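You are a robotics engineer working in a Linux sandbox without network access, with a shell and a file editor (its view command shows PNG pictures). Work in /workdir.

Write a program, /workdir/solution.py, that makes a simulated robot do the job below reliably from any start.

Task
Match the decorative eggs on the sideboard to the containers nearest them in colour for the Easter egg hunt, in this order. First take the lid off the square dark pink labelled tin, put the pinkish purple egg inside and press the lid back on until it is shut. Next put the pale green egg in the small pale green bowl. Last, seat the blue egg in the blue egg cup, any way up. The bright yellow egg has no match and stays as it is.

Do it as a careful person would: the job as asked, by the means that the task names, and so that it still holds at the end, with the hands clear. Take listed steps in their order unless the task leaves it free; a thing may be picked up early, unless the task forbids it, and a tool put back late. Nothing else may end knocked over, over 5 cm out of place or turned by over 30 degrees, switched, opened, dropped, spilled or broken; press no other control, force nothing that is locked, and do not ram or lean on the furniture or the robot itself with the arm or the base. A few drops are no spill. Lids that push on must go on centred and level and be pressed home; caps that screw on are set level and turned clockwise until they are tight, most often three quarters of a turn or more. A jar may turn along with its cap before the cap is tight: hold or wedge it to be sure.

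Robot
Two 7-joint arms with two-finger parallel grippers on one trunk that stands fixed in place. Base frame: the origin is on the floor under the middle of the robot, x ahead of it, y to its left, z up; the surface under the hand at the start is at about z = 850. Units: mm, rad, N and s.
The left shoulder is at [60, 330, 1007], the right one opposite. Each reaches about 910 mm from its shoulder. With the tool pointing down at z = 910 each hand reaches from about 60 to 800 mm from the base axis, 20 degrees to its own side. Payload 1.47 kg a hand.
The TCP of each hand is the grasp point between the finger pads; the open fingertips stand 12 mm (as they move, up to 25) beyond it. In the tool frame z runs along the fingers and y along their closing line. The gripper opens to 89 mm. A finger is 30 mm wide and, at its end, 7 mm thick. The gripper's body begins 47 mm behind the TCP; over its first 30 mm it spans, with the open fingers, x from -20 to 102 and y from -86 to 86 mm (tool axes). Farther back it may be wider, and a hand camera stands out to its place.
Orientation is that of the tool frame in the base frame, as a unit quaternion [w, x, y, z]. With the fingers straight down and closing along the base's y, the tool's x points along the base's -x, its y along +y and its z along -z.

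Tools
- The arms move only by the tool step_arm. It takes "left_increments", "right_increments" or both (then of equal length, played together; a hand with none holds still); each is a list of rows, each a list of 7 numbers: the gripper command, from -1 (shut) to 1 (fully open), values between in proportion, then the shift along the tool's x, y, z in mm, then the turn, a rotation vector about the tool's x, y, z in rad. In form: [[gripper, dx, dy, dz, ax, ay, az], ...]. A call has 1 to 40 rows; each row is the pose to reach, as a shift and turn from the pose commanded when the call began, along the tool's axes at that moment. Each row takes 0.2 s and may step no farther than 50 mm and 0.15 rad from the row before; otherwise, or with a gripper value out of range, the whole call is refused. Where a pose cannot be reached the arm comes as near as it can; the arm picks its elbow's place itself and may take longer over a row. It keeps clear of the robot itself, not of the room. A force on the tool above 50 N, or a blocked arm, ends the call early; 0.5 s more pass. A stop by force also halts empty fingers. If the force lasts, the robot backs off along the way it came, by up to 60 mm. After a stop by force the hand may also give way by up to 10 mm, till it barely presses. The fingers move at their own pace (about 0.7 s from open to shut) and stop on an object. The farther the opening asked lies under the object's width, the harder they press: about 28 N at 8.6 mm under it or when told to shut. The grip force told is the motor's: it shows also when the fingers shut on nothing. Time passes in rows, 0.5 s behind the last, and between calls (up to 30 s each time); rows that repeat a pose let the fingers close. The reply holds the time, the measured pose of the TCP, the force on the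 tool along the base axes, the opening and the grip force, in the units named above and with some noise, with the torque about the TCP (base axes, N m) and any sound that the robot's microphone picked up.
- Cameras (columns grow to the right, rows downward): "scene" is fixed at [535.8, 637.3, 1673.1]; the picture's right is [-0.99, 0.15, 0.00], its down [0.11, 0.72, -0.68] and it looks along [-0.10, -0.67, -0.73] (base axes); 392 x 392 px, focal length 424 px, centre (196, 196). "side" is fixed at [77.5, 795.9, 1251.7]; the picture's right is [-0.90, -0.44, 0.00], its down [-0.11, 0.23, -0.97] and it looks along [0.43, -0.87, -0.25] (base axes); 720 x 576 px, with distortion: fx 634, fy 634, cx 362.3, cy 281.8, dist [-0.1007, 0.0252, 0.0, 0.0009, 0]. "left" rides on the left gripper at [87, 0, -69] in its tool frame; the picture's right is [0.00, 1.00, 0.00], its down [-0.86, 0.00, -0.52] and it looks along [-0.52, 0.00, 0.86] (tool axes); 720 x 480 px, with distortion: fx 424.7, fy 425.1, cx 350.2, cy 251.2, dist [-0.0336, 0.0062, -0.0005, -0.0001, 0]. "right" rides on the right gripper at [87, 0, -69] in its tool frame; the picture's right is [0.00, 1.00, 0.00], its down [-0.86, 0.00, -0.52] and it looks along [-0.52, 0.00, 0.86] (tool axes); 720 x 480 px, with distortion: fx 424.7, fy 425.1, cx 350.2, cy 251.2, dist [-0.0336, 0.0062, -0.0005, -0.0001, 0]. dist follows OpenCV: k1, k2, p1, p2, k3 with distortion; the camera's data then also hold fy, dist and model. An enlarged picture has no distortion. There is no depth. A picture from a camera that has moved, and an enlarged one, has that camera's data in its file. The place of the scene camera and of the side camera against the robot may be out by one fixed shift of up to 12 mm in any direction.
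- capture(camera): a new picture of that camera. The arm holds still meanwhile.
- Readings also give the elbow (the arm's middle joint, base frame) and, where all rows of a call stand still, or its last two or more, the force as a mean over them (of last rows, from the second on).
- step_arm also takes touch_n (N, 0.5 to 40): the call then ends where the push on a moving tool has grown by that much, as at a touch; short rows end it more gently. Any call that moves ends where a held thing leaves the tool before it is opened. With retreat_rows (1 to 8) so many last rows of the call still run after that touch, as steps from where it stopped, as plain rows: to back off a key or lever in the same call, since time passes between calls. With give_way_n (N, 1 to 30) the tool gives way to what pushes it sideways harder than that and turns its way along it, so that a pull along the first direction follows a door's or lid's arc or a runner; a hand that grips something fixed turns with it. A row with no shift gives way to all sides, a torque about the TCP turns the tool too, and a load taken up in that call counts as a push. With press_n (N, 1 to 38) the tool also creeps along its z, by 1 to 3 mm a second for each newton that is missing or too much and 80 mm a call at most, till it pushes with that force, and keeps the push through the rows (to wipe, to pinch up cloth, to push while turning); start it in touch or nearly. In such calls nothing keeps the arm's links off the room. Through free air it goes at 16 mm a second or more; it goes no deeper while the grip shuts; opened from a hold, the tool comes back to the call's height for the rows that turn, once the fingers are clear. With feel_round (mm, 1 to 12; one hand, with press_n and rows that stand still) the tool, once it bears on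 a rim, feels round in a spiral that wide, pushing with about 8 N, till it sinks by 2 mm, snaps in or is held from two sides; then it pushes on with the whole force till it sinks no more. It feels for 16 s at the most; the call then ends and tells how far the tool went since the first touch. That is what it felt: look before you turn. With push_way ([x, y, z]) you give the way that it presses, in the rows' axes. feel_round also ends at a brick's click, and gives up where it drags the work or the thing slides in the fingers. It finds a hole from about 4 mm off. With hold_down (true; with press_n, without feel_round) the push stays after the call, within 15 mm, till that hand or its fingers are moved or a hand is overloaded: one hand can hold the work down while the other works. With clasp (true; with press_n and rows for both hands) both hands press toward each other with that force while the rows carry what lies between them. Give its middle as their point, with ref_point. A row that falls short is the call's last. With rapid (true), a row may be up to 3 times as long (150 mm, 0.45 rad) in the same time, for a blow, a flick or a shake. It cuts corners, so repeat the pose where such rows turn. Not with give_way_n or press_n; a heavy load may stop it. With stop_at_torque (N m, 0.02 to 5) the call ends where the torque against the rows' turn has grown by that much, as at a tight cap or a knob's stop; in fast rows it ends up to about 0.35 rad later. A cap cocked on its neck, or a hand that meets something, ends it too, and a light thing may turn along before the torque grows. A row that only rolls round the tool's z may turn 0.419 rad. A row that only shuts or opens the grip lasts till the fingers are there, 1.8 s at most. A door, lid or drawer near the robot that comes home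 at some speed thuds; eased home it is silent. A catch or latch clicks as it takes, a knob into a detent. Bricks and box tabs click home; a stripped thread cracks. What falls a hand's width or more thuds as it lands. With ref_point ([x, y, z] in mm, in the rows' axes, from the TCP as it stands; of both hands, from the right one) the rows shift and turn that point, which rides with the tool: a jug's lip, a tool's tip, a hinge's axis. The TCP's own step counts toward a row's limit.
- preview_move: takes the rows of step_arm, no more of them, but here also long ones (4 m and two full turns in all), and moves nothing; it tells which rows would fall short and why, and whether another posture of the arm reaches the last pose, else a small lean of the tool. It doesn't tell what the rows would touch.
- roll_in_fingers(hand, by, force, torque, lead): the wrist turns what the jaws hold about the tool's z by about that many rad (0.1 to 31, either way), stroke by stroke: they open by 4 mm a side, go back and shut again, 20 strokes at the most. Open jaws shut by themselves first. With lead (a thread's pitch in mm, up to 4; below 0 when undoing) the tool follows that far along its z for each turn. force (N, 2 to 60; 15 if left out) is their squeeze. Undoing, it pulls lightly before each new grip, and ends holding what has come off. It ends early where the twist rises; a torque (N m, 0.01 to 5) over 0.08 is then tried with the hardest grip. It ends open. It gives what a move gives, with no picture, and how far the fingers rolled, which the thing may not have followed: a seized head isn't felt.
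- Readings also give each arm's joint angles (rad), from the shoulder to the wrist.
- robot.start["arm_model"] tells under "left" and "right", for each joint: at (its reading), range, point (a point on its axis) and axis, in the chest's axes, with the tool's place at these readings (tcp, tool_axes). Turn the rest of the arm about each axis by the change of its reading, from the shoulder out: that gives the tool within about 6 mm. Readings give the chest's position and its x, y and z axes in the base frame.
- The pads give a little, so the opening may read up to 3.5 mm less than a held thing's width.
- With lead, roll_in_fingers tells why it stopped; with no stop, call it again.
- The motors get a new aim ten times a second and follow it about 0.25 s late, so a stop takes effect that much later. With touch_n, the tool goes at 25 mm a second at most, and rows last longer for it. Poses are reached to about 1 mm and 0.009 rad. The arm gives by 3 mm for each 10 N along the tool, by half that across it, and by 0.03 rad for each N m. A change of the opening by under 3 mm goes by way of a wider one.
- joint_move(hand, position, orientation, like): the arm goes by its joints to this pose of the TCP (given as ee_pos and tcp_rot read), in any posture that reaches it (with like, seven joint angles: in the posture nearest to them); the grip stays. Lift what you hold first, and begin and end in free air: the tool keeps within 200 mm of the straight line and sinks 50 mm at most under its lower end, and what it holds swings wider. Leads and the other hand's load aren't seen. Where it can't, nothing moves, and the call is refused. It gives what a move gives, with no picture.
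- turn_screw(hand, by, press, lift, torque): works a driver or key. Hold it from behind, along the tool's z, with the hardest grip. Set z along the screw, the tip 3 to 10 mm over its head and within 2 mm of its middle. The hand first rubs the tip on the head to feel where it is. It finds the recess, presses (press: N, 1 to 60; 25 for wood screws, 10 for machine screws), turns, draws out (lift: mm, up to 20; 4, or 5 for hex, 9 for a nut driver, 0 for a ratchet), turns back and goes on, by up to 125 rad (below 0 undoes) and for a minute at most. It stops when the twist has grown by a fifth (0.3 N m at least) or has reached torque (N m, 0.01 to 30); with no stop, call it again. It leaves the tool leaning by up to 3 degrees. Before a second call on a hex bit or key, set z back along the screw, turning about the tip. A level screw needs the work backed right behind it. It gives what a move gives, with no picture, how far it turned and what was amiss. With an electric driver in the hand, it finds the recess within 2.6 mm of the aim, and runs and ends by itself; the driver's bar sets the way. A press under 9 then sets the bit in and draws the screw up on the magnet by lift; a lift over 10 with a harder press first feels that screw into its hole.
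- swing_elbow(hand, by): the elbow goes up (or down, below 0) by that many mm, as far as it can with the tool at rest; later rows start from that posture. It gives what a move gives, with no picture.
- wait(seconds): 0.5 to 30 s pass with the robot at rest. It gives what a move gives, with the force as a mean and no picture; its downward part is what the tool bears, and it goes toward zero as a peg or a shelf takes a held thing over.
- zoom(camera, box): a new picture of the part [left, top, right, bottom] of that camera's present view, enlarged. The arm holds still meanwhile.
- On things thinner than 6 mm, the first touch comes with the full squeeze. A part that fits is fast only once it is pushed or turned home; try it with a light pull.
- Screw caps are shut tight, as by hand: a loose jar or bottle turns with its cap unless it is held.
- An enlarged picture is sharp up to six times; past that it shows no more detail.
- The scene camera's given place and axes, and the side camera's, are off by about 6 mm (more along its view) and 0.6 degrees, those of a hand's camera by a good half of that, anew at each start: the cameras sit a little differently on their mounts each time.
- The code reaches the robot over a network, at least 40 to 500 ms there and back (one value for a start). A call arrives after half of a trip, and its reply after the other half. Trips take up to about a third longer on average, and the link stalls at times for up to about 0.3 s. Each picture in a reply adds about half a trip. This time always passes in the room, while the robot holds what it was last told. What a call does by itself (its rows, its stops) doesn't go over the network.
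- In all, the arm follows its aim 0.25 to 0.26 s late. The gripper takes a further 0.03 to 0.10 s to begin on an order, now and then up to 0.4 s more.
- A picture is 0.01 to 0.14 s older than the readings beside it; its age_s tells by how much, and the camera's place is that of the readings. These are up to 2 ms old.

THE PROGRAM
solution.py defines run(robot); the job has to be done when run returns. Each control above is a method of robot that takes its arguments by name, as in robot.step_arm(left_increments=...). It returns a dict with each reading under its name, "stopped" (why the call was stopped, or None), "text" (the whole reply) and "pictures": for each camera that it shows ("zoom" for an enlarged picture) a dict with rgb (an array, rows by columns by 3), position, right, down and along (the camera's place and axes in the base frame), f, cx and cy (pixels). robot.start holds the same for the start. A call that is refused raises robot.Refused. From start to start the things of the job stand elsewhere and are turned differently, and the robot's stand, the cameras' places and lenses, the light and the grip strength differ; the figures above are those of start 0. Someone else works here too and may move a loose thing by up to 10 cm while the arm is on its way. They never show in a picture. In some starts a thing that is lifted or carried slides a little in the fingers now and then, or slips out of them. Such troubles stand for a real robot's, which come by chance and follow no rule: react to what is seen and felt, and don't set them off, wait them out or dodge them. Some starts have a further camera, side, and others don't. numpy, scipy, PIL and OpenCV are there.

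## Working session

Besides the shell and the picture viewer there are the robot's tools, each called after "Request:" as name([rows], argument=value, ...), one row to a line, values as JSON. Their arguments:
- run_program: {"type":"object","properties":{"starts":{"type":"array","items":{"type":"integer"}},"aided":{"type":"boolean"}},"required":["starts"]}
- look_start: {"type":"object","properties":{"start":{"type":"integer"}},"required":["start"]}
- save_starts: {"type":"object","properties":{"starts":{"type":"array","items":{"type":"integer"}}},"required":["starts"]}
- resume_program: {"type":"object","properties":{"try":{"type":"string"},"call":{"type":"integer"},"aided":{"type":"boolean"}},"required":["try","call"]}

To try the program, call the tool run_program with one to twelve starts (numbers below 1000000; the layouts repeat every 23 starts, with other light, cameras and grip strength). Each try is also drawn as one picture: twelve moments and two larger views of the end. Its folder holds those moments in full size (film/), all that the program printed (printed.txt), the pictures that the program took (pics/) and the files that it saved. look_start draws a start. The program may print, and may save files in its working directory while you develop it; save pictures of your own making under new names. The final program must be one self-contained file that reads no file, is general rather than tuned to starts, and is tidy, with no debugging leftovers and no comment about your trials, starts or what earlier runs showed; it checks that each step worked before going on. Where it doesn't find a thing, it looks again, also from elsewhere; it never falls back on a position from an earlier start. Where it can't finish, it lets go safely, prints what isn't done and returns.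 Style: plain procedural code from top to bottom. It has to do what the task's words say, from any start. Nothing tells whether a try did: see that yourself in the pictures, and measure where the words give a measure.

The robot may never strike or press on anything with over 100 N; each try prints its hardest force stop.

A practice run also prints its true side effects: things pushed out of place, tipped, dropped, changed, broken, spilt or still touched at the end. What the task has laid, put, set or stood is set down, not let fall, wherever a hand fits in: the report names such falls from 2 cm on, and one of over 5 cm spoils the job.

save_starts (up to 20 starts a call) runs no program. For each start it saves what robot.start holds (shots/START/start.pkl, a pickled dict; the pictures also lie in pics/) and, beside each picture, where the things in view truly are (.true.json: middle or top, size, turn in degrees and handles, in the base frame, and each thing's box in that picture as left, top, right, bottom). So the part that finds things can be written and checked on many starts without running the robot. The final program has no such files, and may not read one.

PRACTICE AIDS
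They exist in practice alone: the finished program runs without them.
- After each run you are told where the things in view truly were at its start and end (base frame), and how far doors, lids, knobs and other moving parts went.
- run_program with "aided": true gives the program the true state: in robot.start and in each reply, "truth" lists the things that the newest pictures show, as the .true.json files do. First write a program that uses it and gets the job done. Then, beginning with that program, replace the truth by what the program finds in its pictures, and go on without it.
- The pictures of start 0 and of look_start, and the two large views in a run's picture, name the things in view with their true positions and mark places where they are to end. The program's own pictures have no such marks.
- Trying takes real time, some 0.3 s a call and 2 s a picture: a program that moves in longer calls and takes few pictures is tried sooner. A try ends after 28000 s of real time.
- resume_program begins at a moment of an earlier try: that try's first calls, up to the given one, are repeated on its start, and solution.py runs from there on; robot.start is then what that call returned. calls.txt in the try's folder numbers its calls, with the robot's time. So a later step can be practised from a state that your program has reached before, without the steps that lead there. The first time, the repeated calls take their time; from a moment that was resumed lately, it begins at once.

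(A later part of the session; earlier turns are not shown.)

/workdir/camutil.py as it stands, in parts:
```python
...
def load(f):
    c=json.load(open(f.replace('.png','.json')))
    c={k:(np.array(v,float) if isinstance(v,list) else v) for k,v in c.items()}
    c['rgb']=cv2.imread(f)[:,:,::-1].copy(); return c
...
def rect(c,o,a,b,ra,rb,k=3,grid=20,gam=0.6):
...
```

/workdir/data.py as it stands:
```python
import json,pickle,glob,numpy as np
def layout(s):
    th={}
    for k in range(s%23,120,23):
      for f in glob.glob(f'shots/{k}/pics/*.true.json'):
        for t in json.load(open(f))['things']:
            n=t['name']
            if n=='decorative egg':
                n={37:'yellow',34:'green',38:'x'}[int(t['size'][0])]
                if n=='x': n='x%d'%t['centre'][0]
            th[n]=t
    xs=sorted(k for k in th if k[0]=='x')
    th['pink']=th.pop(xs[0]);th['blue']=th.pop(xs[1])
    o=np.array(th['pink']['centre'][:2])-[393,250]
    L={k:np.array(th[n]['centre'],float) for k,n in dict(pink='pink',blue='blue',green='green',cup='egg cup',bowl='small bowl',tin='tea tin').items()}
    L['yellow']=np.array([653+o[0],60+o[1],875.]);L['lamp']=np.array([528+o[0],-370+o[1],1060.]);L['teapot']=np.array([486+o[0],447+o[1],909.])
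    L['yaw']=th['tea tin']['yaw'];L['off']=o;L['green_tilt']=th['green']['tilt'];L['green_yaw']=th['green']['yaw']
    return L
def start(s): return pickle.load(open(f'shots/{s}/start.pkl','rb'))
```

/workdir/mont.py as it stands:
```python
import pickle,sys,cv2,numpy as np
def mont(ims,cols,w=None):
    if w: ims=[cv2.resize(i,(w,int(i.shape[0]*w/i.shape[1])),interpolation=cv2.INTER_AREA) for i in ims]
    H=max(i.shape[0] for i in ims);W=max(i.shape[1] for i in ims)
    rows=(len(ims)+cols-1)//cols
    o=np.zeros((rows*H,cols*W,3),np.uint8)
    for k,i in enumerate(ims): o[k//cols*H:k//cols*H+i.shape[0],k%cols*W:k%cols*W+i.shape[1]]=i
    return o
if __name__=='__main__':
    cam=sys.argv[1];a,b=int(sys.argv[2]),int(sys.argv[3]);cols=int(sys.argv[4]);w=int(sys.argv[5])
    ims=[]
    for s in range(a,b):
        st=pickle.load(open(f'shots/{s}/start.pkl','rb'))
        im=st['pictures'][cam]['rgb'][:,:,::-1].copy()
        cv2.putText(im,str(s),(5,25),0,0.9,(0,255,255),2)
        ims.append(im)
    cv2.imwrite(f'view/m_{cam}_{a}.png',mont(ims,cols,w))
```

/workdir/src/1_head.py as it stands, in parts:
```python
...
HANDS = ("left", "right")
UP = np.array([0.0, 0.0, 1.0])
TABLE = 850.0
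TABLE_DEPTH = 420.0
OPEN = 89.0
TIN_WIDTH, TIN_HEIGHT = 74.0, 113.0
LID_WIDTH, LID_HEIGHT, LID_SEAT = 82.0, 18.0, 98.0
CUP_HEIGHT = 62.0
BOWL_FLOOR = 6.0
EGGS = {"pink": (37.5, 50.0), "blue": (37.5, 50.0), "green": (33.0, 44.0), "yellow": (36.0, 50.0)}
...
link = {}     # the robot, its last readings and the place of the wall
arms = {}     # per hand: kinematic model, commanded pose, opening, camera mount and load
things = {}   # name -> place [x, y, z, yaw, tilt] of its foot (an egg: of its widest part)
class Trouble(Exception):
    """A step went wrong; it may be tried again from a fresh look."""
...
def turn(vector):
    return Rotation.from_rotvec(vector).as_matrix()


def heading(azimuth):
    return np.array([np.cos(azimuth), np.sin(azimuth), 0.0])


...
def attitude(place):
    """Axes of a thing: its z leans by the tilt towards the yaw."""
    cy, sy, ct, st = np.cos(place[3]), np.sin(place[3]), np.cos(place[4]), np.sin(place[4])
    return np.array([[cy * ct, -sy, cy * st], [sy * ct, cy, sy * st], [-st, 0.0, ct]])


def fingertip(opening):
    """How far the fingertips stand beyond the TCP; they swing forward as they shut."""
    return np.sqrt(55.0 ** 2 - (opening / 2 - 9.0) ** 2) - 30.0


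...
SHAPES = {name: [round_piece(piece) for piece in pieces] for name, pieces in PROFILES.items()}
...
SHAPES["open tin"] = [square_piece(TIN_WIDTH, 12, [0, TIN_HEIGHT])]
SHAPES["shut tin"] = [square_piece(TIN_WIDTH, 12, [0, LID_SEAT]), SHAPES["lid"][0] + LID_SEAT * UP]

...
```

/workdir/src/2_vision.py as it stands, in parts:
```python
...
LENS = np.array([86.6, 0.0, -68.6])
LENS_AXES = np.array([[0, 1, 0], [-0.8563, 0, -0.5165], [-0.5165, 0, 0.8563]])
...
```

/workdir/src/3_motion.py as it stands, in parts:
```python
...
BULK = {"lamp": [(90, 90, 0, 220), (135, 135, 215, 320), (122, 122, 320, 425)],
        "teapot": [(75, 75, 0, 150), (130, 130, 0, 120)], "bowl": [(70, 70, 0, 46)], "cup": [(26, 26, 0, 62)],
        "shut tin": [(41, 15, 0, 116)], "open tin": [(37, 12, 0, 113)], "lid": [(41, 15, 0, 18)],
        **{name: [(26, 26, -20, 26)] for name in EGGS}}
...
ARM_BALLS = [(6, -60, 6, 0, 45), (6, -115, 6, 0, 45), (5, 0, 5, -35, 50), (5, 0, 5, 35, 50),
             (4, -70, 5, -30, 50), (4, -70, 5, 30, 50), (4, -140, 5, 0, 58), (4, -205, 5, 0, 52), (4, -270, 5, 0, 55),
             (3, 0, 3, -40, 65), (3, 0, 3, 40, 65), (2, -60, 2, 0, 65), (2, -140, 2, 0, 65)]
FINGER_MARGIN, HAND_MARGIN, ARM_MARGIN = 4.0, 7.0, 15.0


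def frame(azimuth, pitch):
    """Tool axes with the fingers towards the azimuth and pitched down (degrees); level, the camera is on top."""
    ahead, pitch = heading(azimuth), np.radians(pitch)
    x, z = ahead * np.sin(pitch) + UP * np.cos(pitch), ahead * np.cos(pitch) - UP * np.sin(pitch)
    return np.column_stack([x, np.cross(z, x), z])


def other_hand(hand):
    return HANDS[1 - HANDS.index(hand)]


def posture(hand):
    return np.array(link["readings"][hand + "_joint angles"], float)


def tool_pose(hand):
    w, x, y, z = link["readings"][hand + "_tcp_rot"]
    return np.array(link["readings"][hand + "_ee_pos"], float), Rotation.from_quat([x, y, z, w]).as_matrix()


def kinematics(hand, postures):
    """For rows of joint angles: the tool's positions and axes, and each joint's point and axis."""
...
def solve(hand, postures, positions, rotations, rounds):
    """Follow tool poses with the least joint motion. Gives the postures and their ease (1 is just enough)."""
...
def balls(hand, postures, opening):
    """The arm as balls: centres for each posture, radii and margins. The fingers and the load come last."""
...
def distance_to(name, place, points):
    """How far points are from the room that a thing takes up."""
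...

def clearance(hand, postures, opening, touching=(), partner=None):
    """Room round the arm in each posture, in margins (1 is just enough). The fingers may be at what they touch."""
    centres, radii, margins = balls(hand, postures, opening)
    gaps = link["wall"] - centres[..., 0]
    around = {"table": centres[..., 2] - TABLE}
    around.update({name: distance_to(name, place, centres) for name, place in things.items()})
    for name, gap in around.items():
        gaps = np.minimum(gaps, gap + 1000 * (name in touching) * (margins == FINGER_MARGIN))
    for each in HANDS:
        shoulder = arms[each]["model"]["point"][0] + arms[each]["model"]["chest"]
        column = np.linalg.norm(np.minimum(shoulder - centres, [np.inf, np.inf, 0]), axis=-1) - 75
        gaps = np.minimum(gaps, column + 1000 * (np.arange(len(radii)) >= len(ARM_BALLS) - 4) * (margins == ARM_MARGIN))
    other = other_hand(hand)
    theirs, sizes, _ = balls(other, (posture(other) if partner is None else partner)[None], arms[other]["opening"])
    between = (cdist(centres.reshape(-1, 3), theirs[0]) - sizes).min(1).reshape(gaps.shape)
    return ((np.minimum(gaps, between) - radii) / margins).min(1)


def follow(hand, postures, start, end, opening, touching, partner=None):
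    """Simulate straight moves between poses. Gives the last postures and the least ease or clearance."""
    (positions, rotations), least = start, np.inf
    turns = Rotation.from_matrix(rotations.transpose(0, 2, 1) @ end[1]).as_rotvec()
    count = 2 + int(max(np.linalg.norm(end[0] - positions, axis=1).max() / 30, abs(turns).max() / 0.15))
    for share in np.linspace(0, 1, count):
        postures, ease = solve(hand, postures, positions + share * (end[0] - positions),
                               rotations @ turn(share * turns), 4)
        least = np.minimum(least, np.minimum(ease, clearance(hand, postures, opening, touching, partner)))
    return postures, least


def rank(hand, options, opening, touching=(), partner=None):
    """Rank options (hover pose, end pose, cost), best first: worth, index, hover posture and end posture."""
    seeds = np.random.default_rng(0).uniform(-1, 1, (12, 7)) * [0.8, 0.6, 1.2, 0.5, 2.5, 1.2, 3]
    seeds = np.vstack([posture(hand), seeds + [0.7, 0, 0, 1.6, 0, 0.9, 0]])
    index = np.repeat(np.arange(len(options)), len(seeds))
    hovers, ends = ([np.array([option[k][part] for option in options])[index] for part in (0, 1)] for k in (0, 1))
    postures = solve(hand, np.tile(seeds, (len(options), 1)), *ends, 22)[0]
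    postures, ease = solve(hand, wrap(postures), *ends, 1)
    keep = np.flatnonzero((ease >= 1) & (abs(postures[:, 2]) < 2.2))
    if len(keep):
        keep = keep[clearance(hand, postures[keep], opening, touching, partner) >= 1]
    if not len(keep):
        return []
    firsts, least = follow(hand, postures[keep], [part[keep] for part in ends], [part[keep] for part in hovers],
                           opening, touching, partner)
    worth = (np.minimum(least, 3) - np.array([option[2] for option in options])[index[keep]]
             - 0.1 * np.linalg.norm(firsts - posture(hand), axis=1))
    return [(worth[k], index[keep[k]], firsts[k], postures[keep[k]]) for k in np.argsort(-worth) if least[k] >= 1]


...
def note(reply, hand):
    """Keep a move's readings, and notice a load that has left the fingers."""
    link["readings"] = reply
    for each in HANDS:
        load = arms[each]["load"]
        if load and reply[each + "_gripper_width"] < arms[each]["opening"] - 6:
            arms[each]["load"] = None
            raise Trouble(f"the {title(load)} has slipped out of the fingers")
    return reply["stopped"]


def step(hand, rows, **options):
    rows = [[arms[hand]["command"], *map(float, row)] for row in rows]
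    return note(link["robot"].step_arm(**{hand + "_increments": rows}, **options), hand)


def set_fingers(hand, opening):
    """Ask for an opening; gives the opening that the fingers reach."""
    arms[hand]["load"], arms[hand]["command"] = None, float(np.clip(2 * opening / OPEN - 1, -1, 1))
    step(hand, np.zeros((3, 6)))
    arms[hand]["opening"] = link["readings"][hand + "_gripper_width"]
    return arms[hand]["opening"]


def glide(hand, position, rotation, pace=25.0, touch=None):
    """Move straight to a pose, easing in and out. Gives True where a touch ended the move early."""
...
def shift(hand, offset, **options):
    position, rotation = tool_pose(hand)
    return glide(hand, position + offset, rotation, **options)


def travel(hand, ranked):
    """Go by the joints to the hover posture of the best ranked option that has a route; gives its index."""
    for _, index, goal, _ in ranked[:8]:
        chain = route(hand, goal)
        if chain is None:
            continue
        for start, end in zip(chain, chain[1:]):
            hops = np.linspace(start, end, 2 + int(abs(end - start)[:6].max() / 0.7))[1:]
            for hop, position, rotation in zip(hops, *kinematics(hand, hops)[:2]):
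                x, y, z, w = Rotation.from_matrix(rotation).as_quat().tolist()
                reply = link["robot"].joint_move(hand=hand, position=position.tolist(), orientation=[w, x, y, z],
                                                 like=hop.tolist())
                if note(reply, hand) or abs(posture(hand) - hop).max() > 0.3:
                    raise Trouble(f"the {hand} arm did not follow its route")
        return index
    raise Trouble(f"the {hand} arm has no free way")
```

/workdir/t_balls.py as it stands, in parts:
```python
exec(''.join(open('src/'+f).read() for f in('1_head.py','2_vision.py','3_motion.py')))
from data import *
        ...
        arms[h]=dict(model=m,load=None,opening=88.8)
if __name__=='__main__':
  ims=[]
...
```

View /workdir/view/a.jpg

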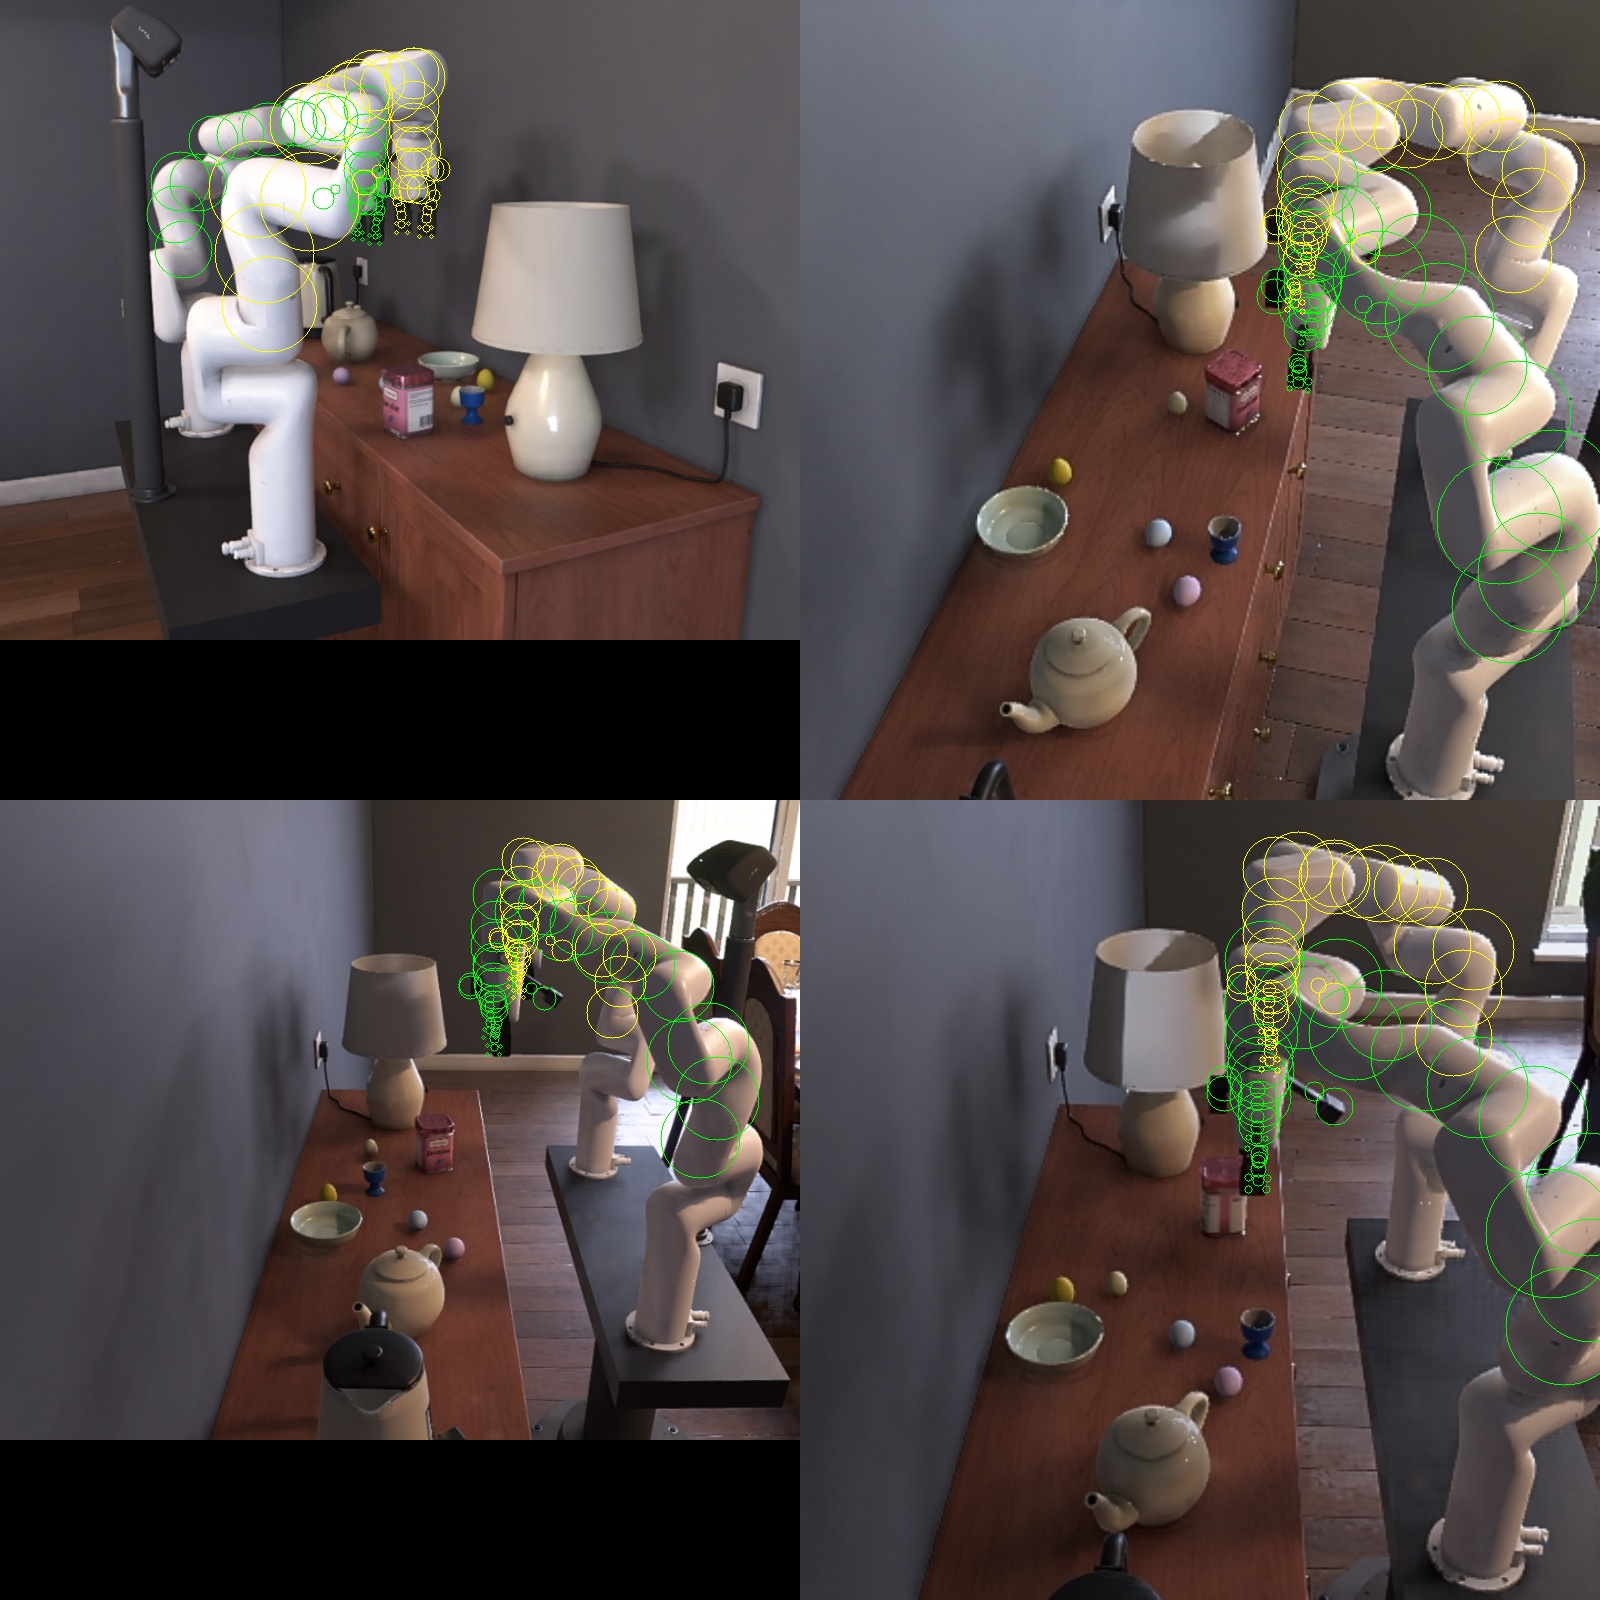

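```bash
cd /workdir; python3 - <<'E'
s=open('src/3_motion.py').read()
s=s.replace("""(4, -205, 5, 0, 52), (4, -270, 5, 0, 55),
             (3, 0, 3, -40, 65),""","""(4, -205, 5, 0, 52), (4, -270, 5, 0, 55),
             (4, -335, 5, 0, 55), (3, 0, 3, -40, 65),""")
a=s.index("def clearance(");b=s.index("def follow(")
s=s[:a]+'''def clearance(hand, postures, opening, touching=(), partner=None):
    """Room round the arm in each posture, in margins (1 is just enough). The fingers may be at what they touch."""
    centres, radii, margins = balls(hand, postures, opening)
    gaps = np.minimum(link["wall"] - centres[..., 0], WORK_WIDTH / 2 - abs(centres[..., 1]))
    around = {"table": centres[..., 2] - TABLE, **{name: distance_to(name, things[name], centres) for name in things}}
    for name, gap in around.items():
        gaps = np.minimum(gaps, gap + 1000 * (name in touching) * (margins == FINGER_MARGIN))
    upper_arm = np.isin(np.arange(len(radii)), [k for k, ball in enumerate(ARM_BALLS) if ball[0] < 4])
    for x, y, top, radius in POSTS:
        gap = np.linalg.norm(np.minimum([x, y, top] - centres, [np.inf, np.inf, 0]), axis=-1) - radius
        gaps = np.minimum(gaps, gap + 1000 * upper_arm)
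    other = other_hand(hand)
    theirs, sizes, _ = balls(other, posture(other)[None] if partner is None else partner, arms[other]["opening"])
    for their in theirs:
        gaps = np.minimum(gaps, (cdist(centres.reshape(-1, 3), their) - sizes).min(1).reshape(gaps.shape))
    return ((gaps - radii) / margins).min(1)


'''+s[b:]
s=s.replace("FINGER_MARGIN, HAND_MARGIN, ARM_MARGIN = 4.0, 7.0, 15.0\n","""FINGER_MARGIN, HAND_MARGIN, ARM_MARGIN = 4.0, 7.0, 15.0
POSTS = [(60, 330, 1007, 90), (60, -330, 1007, 90), (-110, 0, 1600, 100)]   # the robot's own: x, y, top, radius
WORK_WIDTH = 1300.0
""")
s=s.replace('''    return [(worth[k], index[keep[k]], firsts[k], postures[keep[k]]) for k in np.argsort(-worth) if least[k] >= 1]
''','''    ranked = []
    for k in np.argsort(-worth):
        if least[k] >= 1 and not any(entry[0] == index[keep[k]] and abs(entry[1] - firsts[k]).max() < 1 for entry in ranked):
            ranked.append((index[keep[k]], firsts[k], postures[keep[k]]))
    return ranked
''').replace("best first: worth, index,","best first: index,")
s=s.replace("for _, index, goal, _ in ranked[:8]:","for index, goal, _ in itertools.islice(ranked, 8):")
open('src/3_motion.py','w').write(s)
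E
cat > src/4_task.py <<'E'


# ---------------------------------------------------------------- the job

def title(name):
    return name + " egg" if name in EGGS else name


def viewpoints(point, distance, elevations, azimuths):
    """Options from which a hand camera looks at a point."""
    options = []
    for elevation, azimuth in itertools.product(elevations, azimuths):
        rotation = frame(azimuth, elevation - 31)
        pose = point - rotation @ (LENS + distance * LENS_AXES[2]), rotation
        options.append((pose, pose, 0.0))
    return options


def park(hand):
    """Take an empty hand out of the way, to where its camera overlooks its half of the sideboard."""
    side = 1 if hand == "left" else -1
    poses = [(np.array([x, side * y, z]), frame(np.pi + side * yaw, 90))
             for x, y, z, yaw in itertools.product((230, 190), (230, 300), (1270,), (0, 0.3, -0.3))]
    travel(hand, rank(hand, [(pose, pose, 0.1 * k) for k, pose in enumerate(poses)], arms[hand]["opening"]))


def require(name):
    """The place of a thing. Where it is not known, the free hands look for it from all round."""
    middle = link["wall"] - TABLE_DEPTH / 2
    for y, azimuth in ((0, 0), (150, -0.9), (-150, -0.9), (-100, 0.9), (250, 0.5), (-350, 0)):
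        for hand in HANDS[::-1] if azimuth > 0 else HANDS:
            if name not in things and not arms[hand]["load"]:
                options = viewpoints(np.array([middle, y, TABLE]), 430, (60, 75, 90), azimuth + np.array([0, 0.4, -0.4]))
                ranked = rank(hand, options, arms[hand]["opening"])
                if ranked:
                    travel(hand, ranked)
                    look(hand)
                    park(hand)
    if name not in things:
        raise Trouble(f"the {title(name)} is nowhere to be seen")
    return things[name]


def approach(hand, name, options_at, opening, agrees=None):
    """Hover at a thing and see it from there. Gives the hover pose and the end pose for where it is now."""
    for _ in range(5):
        options = options_at(require(name))
        ranked = rank(hand, options, opening, (name, "table"))[:25]
        index = travel(hand, (entry for entry in ranked if agrees is None or agrees(options[entry[0]], entry)))
        if not arms[hand]["load"] and abs(arms[hand]["opening"] - opening) > 2:
            set_fingers(hand, opening)
        if name not in look(hand):
            things.pop(name, None)
            park(hand) if not arms[hand]["load"] else None
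            continue
        fresh = options_at(things[name])
        if len(fresh) == len(options):
            hover, end, _ = fresh[index]
            if np.linalg.norm(end[0] - options[index][1][0]) < 15 and np.trace(end[1].T @ options[index][1][1]) > 2.9:
                stack = [[part[None] for part in pose] for pose in (hover, end)]
                if follow(hand, posture(hand)[None], *stack, opening, (name, "table"))[1] > 0.5:
                    return hover, end
    raise Trouble(f"the {title(name)} does not stay where it was seen")


def grasp(hand, name, least, most):
    """Shut the fingers on a thing and check its width."""
    width = set_fingers(hand, least - 10)
    if not least < width < most:
        set_fingers(hand, max(width, most))
        raise Trouble(f"the fingers missed the {title(name)}")


def take_up(hand, name, place):
    position, rotation = tool_pose(hand)
    arms[hand]["load"] = name
    arms[hand]["hold"] = rotation.T @ (place[:3] - position), rotation.T @ attitude(place)


def lid_grips(place, seat=LID_SEAT):
    options = []
    for k, pitch in itertools.product(range(4), (60, 70, 80, 90, 100, 110, 120)):
        position, rotation = place[:3] + (seat + 14) * UP, frame(place[3] + k * np.pi / 2, pitch)
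        position[2] = max(position[2], TABLE + 2 - finger_drop(rotation, LID_WIDTH))
        options.append(((position + 70 * UP, rotation), (position, rotation), abs(pitch - 90) / 40))
    return options


def tin_holds(place):
    options = []
    for k, (pitch, short, height) in itertools.product(range(4), ((25, 20, 58), (15, 16, 60), (35, 25, 52),
                                                                  (135, -30, 48), (145, -27, 52))):
        azimuth = place[3] + k * np.pi / 2
        position, rotation = place[:3] - short * heading(azimuth) + height * UP, frame(azimuth, pitch)
        options.append(((position - 65 * rotation[:, 2], rotation), (position, rotation), 0.5 * (pitch > 90)))
    return options


def finger_drop(rotation, opening):
    """Height of the fingers' lowest corner over the TCP."""
    return fingertip(opening) * rotation[2, 2] - 15 * abs(rotation[2, 0])


def lid_poses(hand, place, seat, lift):
    """Options that bring the held lid level and square over a place."""
    offset, axes = arms[hand]["hold"]
    options = []
    for k in range(4):
        rotation = turn((place[3] + k * np.pi / 2) * UP) @ axes.T
        position = place[:3] + seat * UP - rotation @ offset
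        options.append(((position + lift * UP, rotation), (position, rotation), 0.0))
    return options


def egg_grips(name, place):
    width, lying = EGGS[name][0], place[4] > 1
    depth, pitches, best = {"pink": (7, (90, 75, 105, 60), 90), "green": (12, (90, 75, 60, 50, 40, 30, 110), 75),
                            "blue": (11, (115, 125, 105, 135, 45, 35, 55), 115)}[name]
    options = []
    for k, pitch in itertools.product(range(12), pitches):
        askew = abs(np.sin(k * np.pi / 6)) * lying
        if name != "blue" or askew < 0.1:
            rotation = frame(place[3] + k * np.pi / 6, pitch)
            position = place[:3] - (fingertip(width) - depth) * rotation[:, 2]
            position[2] = max(position[2], TABLE + 3 - finger_drop(rotation, width))
            hover = position - 50 * rotation[:, 2] + 35 * UP
            options.append(((hover, rotation), (position, rotation), 2 * askew + abs(pitch - best) / 60))
    return options


def egg_releases(name, container, hold, place):
    """Options that leave an egg, held like this, in its container."""
    (offset, axes), (width, length), options = hold, EGGS[name], []
    if container == "open tin":
        for k, pitch in itertools.product(range(4), (90, 82, 98, 75, 105)):
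            rotation = frame(place[3] + np.pi / 4 + k * np.pi / 2, pitch)
            position = place[:3] + (TIN_HEIGHT - 20) * UP - (4 + abs(pitch - 90) / 3) * rotation[:, 2]
            options.append(((position - 85 * rotation[:, 2], rotation), (position, rotation), abs(pitch - 90) / 10))
        return options
    for k, pitch in itertools.product(range(12), range(15, 146, 10)):
        rotation = frame(k * np.pi / 6, pitch)
        centre, upright = rotation @ offset, (rotation @ axes)[2, 2]
        if container == "bowl" and 40 < pitch < 120:
            bottom = (SHAPES[name][0] @ (rotation @ axes).T)[:, 2].min() + centre[2]
            height, cost = BOWL_FLOOR - min(bottom, finger_drop(rotation, width)), abs(pitch - 75) / 60
        elif container == "cup" and abs(upright) > 0.95:
            height, cost = CUP_HEIGHT + 1 - finger_drop(rotation, width), 20 * (1 - abs(upright)) + 0.3 * (upright > 0)
        else:
            continue
        position = place[:3] - centre * [1, 1, 0] + height * UP
        options.append(((position + (80 if container == "bowl" else 50) * UP, rotation), (position, rotation), cost))
    return options


def pull_lid():
    """The right hand pulls the lid off while the left hand holds the tin."""
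    def body_in_reach(_, entry):
        partner = np.array([entry[2], 0.6 * entry[2] + 0.4 * entry[1]])
        return rank("left", tin_holds(things["shut tin"]), OPEN, ("shut tin",), partner)

    park("left")
    hover, end = approach("right", "shut tin", lid_grips, OPEN, body_in_reach)
    glide("right", end[0] + 35 * UP, end[1])
    if glide("right", *end, touch=4):
        raise Trouble("a finger came down on the lid")
    grasp("right", "lid", LID_WIDTH - 4, LID_WIDTH + 3)
    position, rotation = tool_pose("right")
    holds = tin_holds(things["shut tin"])
    partner = np.array([posture("right"), solve("right", posture("right")[None], position + 28 * UP, rotation, 5)[0][0]])
    hover, end, _ = holds[travel("left", rank("left", holds, OPEN, ("shut tin",), partner))]
    if glide("left", *end, touch=4):
        raise Trouble("a finger met the tin")
    grasp("left", "tin", TIN_WIDTH - 4, TIN_WIDTH + 3)
    place = things["open tin"] = things.pop("shut tin")
    take_up("right", "lid", place + [0, 0, LID_SEAT, 0, 0])
    shift("right", 26 * UP, pace=4)
    set_fingers("left", OPEN)
    glide("left", *hover)


def put_lid_aside():
    """Hold the lid just over a free part of the sideboard."""
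    tin, front = things["open tin"], link["wall"] - TABLE_DEPTH
    options = []
    for x, y, yaw in itertools.product(front + np.arange(70, 330, 50), np.arange(-520, 0, 55), (0, np.pi / 4)):
        place, away = np.array([x, y, TABLE, yaw, 0]), np.hypot(x - tin[0], y - tin[1])
        if 140 < away < 300 and all(distance_to(name, things[name], place[:3] + 15 * UP) > 75 for name in things):
            options += [(*option[:2], abs(away - 200) / 100 + (y - tin[1]) / 100) for option in lid_poses("right", place, 14, 50)]
    releases = egg_releases("pink", "open tin", (None, None), tin)
    ranked = rank("right", options, LID_WIDTH, ("table",))[:25]
    index = travel("right", (entry for entry in ranked if rank("left", releases, 40, ("open tin",), entry[2][None])))
    glide("right", *options[index][1])


def open_tin():
    if "open tin" not in things:
        pull_lid()
        park("left")
    if not arms["right"]["load"]:
        return
    shift("right", 25 * UP)
    put_lid_aside()


def move_egg(name, container, hands):
    """Pick an egg up and set it in its container."""
    width, length = EGGS[name]

    def can_be_set_down(hand, option):
        (position, rotation), place = option[1], things[name]
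        hold = rotation.T @ (place[:3] - position), rotation.T @ attitude(place)
        options = egg_releases(name, container, hold, things[container])
        return options and rank(hand, options, width, (container, "table"))

    hand = next((hand for hand in hands if arms[hand]["load"] == name), None)
    if hand is None:
        require(container)
        hand = next((hand for hand in hands if rank(hand, egg_grips(name, require(name)), width + 26, (name, "table"))), hands[0])
        if not arms[other_hand(hand)]["load"]:
            park(other_hand(hand))
        hover, end = approach(hand, name, lambda place: egg_grips(name, place), width + 26,
                              lambda option, _: can_be_set_down(hand, option))
        glide(hand, (hover[0] + end[0]) / 2, end[1])
        if glide(hand, *end, touch=3):
            raise Trouble(f"a finger met something at the {title(name)}")
        grasp(hand, name, width - 5, length + 3)
        take_up(hand, name, things.pop(name))
        glide(hand, *hover)
        look(hand)
    hover, end = approach(hand, container, lambda place: egg_releases(name, container, arms[hand]["hold"], place), width)
    glide(hand, 0.6 * hover[0] + 0.4 * end[0], end[1])
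    if glide(hand, end[0] - 4 * UP * (container == "bowl"), end[1], pace=4, touch=2):
        if tool_pose(hand)[0][2] > end[0][2] + 10:
            raise Trouble(f"the {title(name)} met the rim of the {container}")
        shift(hand, 1.0 * UP)
    set_fingers(hand, arms[hand]["opening"] + (5 if container == "open tin" else 10))
    glide(hand, *hover)
    look(hand)
    park(hand)


def shut_tin():
    """Press the lid home."""
    shift("right", 50 * UP)
    hover, end = approach("right", "open tin", lambda place: lid_poses("right", place, LID_SEAT, 55), LID_WIDTH)
    glide("right", end[0] + 24 * UP, end[1])
    glide("right", end[0] - 8 * UP, end[1], pace=2, touch=18)
    shift("right", 3 * UP)
    set_fingers("right", OPEN)
    things["shut tin"] = things.pop("open tin")
    glide("right", *hover)
    look("right")
    park("right")


def prepare(robot):
    things.clear()
    link.update(robot=robot, readings=robot.start)
    for hand in HANDS:
        model = {key: np.array(value, float) for key, value in robot.start["arm_model"][hand].items()}
        model["chest"] = np.array(robot.start["chest position"], float)
        chain = np.vstack([model["point"][:1], model["point"], model["tcp"]])
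        model["sense"] = np.sign(((chain[2:] - chain[:-2]) * model["axis"]).sum(1))
        opening = robot.start[hand + "_gripper_width"]
        arms[hand] = {"model": model, "opening": opening, "command": 1.0, "load": None}
    survey()


def back_off():
    """After trouble, empty hands open and draw back along their fingers."""
    for hand in HANDS:
        position, rotation = tool_pose(hand)
        if position[2] < TABLE + 150:
            if not arms[hand]["load"]:
                set_fingers(hand, min(OPEN, arms[hand]["opening"] + 12))
                glide(hand, position - 50 * rotation[:, 2] + 15 * UP, rotation)


def run(robot):
    prepare(robot)
    steps = [("take the lid off the tin", open_tin),
             ("put the pink egg in the tin", lambda: move_egg("pink", "open tin", HANDS[:1])),
             ("press the lid back on", shut_tin),
             ("put the green egg in the bowl", lambda: move_egg("green", "bowl", HANDS)),
             ("seat the blue egg in the egg cup", lambda: move_egg("blue", "cup", HANDS))]
    for number, (words, action) in enumerate(steps):
        for _ in range(1):
            try:
                action()
                print("Done:", words)
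                break
            except (Trouble, robot.Refused) as trouble:
                print(f"Trying to {words}: {trouble}")
                back_off()
        else:
            print("Not done:", "; ".join(words for words, _ in steps[number:]))
            break
E
cat > fake.py <<'E'
"""kinematic stand-in robot for planner tests"""
import sys,time
exec(''.join(open('src/'+f).read() for f in('1_head.py','2_vision.py','3_motion.py','4_task.py')))
from data import *
np.set_printoptions(precision=2,suppress=True,linewidth=170)
def truth_things(s):
    L=layout(s);T={}
    for n in('lamp','teapot','bowl','cup'): T[n]=np.array([*L[n][:2],850,0,0.])
    T['shut tin']=np.array([*L['tin'][:2],850,np.radians(L['yaw']),0])
    for n in('pink','blue'): T[n]=np.array([L[n][0],L[n][1]-3.5,868,np.pi/2,np.pi/2])
    T['yellow']=np.array([*L['yellow'][:2],871.5,0,0])
    T['green']=np.array([*L['green'][:2],869,0,0]) if L['green'][2]>870 else np.array([*L['green'][:2],866,np.radians(L['green_yaw']-90),np.pi/2])
    return T,705+L['off'][0]
class Fake:
    class Refused(Exception): pass
    def __init__(s,n): s.start=start(n);s.r=dict(s.start);s.r['stopped']=None;s.n=0;s.hops=0
    def put(s,h,q):
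        p,R=kinematics(h,q[None])[:2];x,y,z,w=Rotation.from_matrix(R[0]).as_quat()
        s.r=dict(s.r);s.r.update({h+'_joint angles':q,h+'_ee_pos':p[0],h+'_tcp_rot':[w,x,y,z]});s.n+=1;return s.r
    def joint_move(s,hand,position,orientation,like): s.hops+=1;return s.put(hand,np.array(like))
    def step_arm(s,**k):
        h='left' if 'left_increments' in k else 'right';rows=np.array(k[h+'_increments']);p,R=tool_pose(h);q=posture(h)[None]
        for r in rows: q,e=solve(h,q,p+R@r[1:4],R@turn(r[4:]),5)
        if e[0]<.5: print('   low ease',h,e)
        w=(rows[-1,0]+1)*44.5
        if w>s.r[h+'_gripper_width']+1 or not abs(rows[:,1:]).any():
            for n,pl in things.items():
                if np.linalg.norm(pl[:2]-p[:2])<45 and p[2]<975 and (n in EGGS or n in('shut tin','lid')): w=max(w,EGGS[n][0] if n in EGGS else 82 if h=='right' else 74)
            s.r[h+'_gripper_width']=w
        return s.put(h,q[0])
def survey():
    T,link['wall']=truth_things(S);things.update(T)
    if JIT:
        g=np.random.default_rng(S+1000*JIT);n=g.choice(['pink','blue','green','cup','bowl','shut tin'])
        for _ in range(100):
            p=T[n].copy();p[:2]+=g.uniform(50,100)*heading(g.uniform(0,7))[:2];p[3]+=g.uniform(-1,1)
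            r=BULK[n][0][0]
            if link['wall']-420+r+10<p[0]<link['wall']-r-5 and all(distance_to(m,T[m],p[:3]+15*UP)>r+20 for m in T if m!=n): things[n]=p;LOG.append(f'[moved {n} {p[:2].round()}]');break
def look(hand): return set(things)
_ap=approach
def approach(hand,name,*a,**k):
    t=time.time();hover,end=_ap(hand,name,*a,**k);R=end[1];x=R[:,0];h=np.cross(R[:,1],UP)
    az=np.degrees(np.arctan2(-h[1],-h[0]));pitch=np.degrees(np.arctan2(-R[2,2],R[2,0]))
    LOG.append(f'{name[:5]}:{hand[0]}{az:.0f}/{pitch:.0f}');return hover,end
import builtins
def print(*a):
    if a[0]!='Done:': LOG.append('!! '+' '.join(map(str,a)))
if __name__=='__main__':
    JIT=int(sys.argv[1])
    for S in (map(int,sys.argv[2:]) if sys.argv[2:] else range(23)):
        LOG=[];t=time.time();r=Fake(S);run(r);builtins.print(S,f'{time.time()-t:.0f}s',r.n,r.hops,*LOG,flush=True)
E
export OMP_NUM_THREADS=1; python3 fake.py 0 0 1 2 3
```

```text
0 1s 7 2 shut :r10/90 !! Trying to take the lid off the tin: the left arm has no free way !! Not done: take the lid off the tin; put the pink egg in the tin; press the lid back on; put the green egg in the bowl; seat the blue egg in the egg cup
1 1s 8 3 shut :r1/90 !! Trying to take the lid off the tin: the left arm has no free way !! Not done: take the lid off the tin; put the pink egg in the tin; press the lid back on; put the green egg in the bowl; seat the blue egg in the egg cup
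2 3s 58 33 shut :r-68/90 pink:l-90/90 open :l157/105 open :r-158/90 !! Trying to put the green egg in the bowl: the left arm has no free way !! Not done: put the green egg in the bowl; seat the blue egg in the egg cup
3 1s 7 2 shut :r7/90 !! Trying to take the lid off the tin: the left arm has no free way !! Not done: take the lid off the tin; put the pink egg in the tin; press the lid back on; put the green egg in the bowl; seat the blue egg in the egg cup
```

```bash
cd /workdir; cat > dbg.py <<'E'
import sys
src=open('fake.py').read().split("if __name__")[0];exec(src)
P=builtins.print
def why(hand,q,opening,touching=(),partner=None):
    c,r,m=balls(hand,q[None],opening);c=c[0];out={}
    out['wall']=link['wall']-c[:,0];out['table']=c[:,2]-TABLE
    for n in things: out[n]=distance_to(n,things[n],c)
    for n in touching:
        if n in out: out[n]=out[n]+1000*(m==FINGER_MARGIN)
    o=other_hand(hand);t,sz,_=balls(o,posture(o)[None] if partner is None else partner,arms[o]['opening'])
    out['other']=np.min([(cdist(c,x)-sz).min(1) for x in t],0)
    res=sorted(((((g-r)/m).min().round(1),n,int(((g-r)/m).argmin())) for n,g in out.items()))
    return [(float(a),b,c) for a,b,c in res[:3]]
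_tr=travel
def travel(hand,ranked):
    ranked=list(itertools.islice(ranked,8))
    try: return _tr(hand,ranked)
    except Trouble:
        P('ranked',len(ranked),'here',posture(hand),why(hand,posture(hand),arms[hand]['opening']))
        for i,a,b in ranked: P(i,a,why(hand,a,arms[hand]['opening']),clearance(hand,a[None],arms[hand]['opening']))
        raise
JIT=int(sys.argv[1])
for S in map(int,sys.argv[2:]):
    LOG=[];r=Fake(S);run(r);P(S,*LOG)
E
python3 dbg.py 0 0 2
```

```text
ranked 4 here [ 0.83 -0.65 -0.12  1.66 -0.08  2.12 -2.45] [(14.3, 'table', 13), (21.9, 'teapot', 13), (24.4, 'other', 0)]
13 [ 1.64  0.21 -0.33  2.01 -0.85  1.05 -1.16] [(2.4, 'other', 3), (5.6, 'shut tin', 26), (9.2, 'table', 23)] [2.42]
1 [ 1.59  0.43 -0.1   2.   -1.29  1.41  2.41] [(5.7, 'table', 0), (6.9, 'shut tin', 27), (7.6, 'other', 23)] [1.2]
1 [ 0.63  0.73  1.07  1.99 -1.69  1.95  2.45] [(5.7, 'table', 0), (6.8, 'other', 6), (6.9, 'shut tin', 27)] [1.2]
13 [ 0.5   0.33  0.93  1.98 -1.12  1.29 -1.02] [(1.7, 'other', 3), (5.6, 'shut tin', 26), (9.2, 'table', 23)] [1.67]
0 shut :r10/90 !! Trying to take the lid off the tin: the left arm has no free way !! Not done: take the lid off the tin; put the pink egg in the tin; press the lid back on; put the green egg in the bowl; seat the blue egg in the egg cup
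ranked 0 here [ 0.72 -0.64 -0.08  1.67 -0.05  2.12 -2.51] [(14.3, 'table', 13), (19.3, 'teapot', 13), (23.4, 'other', 0)]
2 shut :r-68/90 pink:l-90/90 open :l157/105 open :r-158/90 !! Trying to put the green egg in the bowl: the left arm has no free way !! Not done: put the green egg in the bowl; seat the blue egg in the egg cup
```

```bash
cd /workdir; python3 - <<'E'
from data import *
from camutil import *
from mont import mont
import json
ims=[]
for s in(2,25,48,71):
    st=start(s)
    for c in('left','right'):
        ims.append(rect(st['pictures'][c],[0,0,850],[0,1,0],[1,0,0],(-330,130),(480,760),k=1.7,grid=20))
cv2.imwrite('view/a.jpg',mont(ims[:4],2))
for s in(2,25,48,71,94):
  for f in glob.glob(f'shots/{s}/pics/*.true.json'):
    for t in json.load(open(f))['things']:
        if t['name']=='decorative egg' and t['size'][0]==34: print(s,f[-16:],t)
E
```

```text
2 0_side.true.json {'name': 'decorative egg', 'centre': [667.0, -141.0, 866.0], 'size': [34.0, 32.0, 44.0], 'yaw': 80.0, 'tilt': 104, 'foot_top_z': [838.0, 893.0], 'box': [218, 307, 242, 327]}
2 _scene.true.json {'name': 'decorative egg', 'centre': [667.0, -141.0, 866.0], 'size': [34.0, 32.0, 44.0], 'yaw': 80.0, 'tilt': 104, 'foot_top_z': [838.0, 893.0], 'box': [62, 235, 80, 249]}
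2 _right.true.json {'name': 'decorative egg', 'centre': [667.0, -141.0, 866.0], 'size': [34.0, 32.0, 44.0], 'yaw': 80.0, 'tilt': 104, 'foot_top_z': [838.0, 893.0]}
2 0_left.true.json {'name': 'decorative egg', 'centre': [667.0, -141.0, 866.0], 'size': [34.0, 32.0, 44.0], 'yaw': 80.0, 'tilt': 104, 'foot_top_z': [838.0, 893.0], 'box': [197, 389, 226, 419]}
25 0_side.true.json {'name': 'decorative egg', 'centre': [667.0, -141.0, 866.0], 'size': [34.0, 32.0, 44.0], 'yaw': 80.0, 'tilt': 104, 'foot_top_z': [838.0, 893.0], 'box': [199, 330, 222, 348]}
25 _scene.true.json {'name': 'decorative egg', 'centre': [667.0, -141.0, 866.0], 'size': [34.0, 32.0, 44.0], 'yaw': 80.0, 'tilt': 104, 'foot_top_z': [838.0, 893.0], 'box': [45, 204, 64, 221]}
25 _right.true.json {'name': 'decorative egg', 'centre': [667.0, -141.0, 866.0], 'size': [34.0, 32.0, 44.0], 'yaw': 80.0, 'tilt': 104, 'foot_top_z': [838.0, 893.0]}
25 0_left.true.json {'name': 'decorative egg', 'centre': [667.0, -141.0, 866.0], 'size': [34.0, 32.0, 44.0], 'yaw': 80.0, 'tilt': 104, 'foot_top_z': [838.0, 893.0], 'box': [194, 385, 224, 416]}
48 0_side.true.json {'name': 'decorative egg', 'centre': [667.0, -141.0, 866.0], 'size': [34.0, 32.0, 44.0], 'yaw': 80.0, 'tilt': 104, 'foot_top_z': [838.0, 893.0], 'box': [228, 331, 251, 349]}
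48 _scene.true.json {'name': 'decorative egg', 'centre': [667.0, -141.0, 866.0], 'size': [34.0, 32.0, 44.0], 'yaw': 80.0, 'tilt': 104, 'foot_top_z': [838.0, 893.0], 'box': [51, 204, 68, 218]}
48 _right.true.json {'name': 'decorative egg', 'centre': [667.0, -141.0, 866.0], 'size': [34.0, 32.0, 44.0], 'yaw': 80.0, 'tilt': 104, 'foot_top_z': [838.0, 893.0]}
48 0_left.true.json {'name': 'decorative egg', 'centre': [667.0, -141.0, 866.0], 'size': [34.0, 32.0, 44.0], 'yaw': 80.0, 'tilt': 104, 'foot_top_z': [838.0, 893.0], 'box': [193, 387, 219, 417]}
71 0_side.true.json {'name': 'decorative egg', 'centre': [667.0, -141.0, 866.0], 'size': [34.0, 32.0, 44.0], 'yaw': 80.0, 'tilt': 104, 'foot_top_z': [838.0, 893.0], 'box': [316, 301, 341, 322]}
71 _scene.true.json {'name': 'decorative egg', 'centre': [667.0, -141.0, 866.0], 'size': [34.0, 32.0, 44.0], 'yaw': 80.0, 'tilt': 104, 'foot_top_z': [838.0, 893.0], 'box': [40, 229, 59, 245]}
71 _right.true.json {'name': 'decorative egg', 'centre': [667.0, -141.0, 866.0], 'size': [34.0, 32.0, 44.0], 'yaw': 80.0, 'tilt': 104, 'foot_top_z': [838.0, 893.0], 'box': [376, 339, 392, 348]}
71 0_left.true.json {'name': 'decorative egg', 'centre': [667.0, -141.0, 866.0], 'size': [34.0, 32.0, 44.0], 'yaw': 80.0, 'tilt': 104, 'foot_top_z': [838.0, 893.0], 'box': [185, 341, 210, 368]}
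94 0_side.true.json {'name': 'decorative egg', 'centre': [667.0, -141.0, 866.0], 'size': [34.0, 32.0, 44.0], 'yaw': 80.0, 'tilt': 104, 'foot_top_z': [838.0, 893.0], 'box': [173, 319, 199, 341]}
94 _scene.true.json {'name': 'decorative egg', 'centre': [667.0, -141.0, 866.0], 'size': [34.0, 32.0, 44.0], 'yaw': 80.0, 'tilt': 104, 'foot_top_z': [838.0, 893.0], 'box': [314, 303, 334, 321]}
94 _right.true.json {'name': 'decorative egg', 'centre': [667.0, -141.0, 866.0], 'size': [34.0, 32.0, 44.0], 'yaw': 80.0, 'tilt': 104, 'foot_top_z': [838.0, 893.0]}
94 0_left.true.json {'name': 'decorative egg', 'centre': [667.0, -141.0, 866.0], 'size': [34.0, 32.0, 44.0], 'yaw': 80.0, 'tilt': 104, 'foot_top_z': [838.0, 893.0], 'box': [158, 309, 186, 338]}
```

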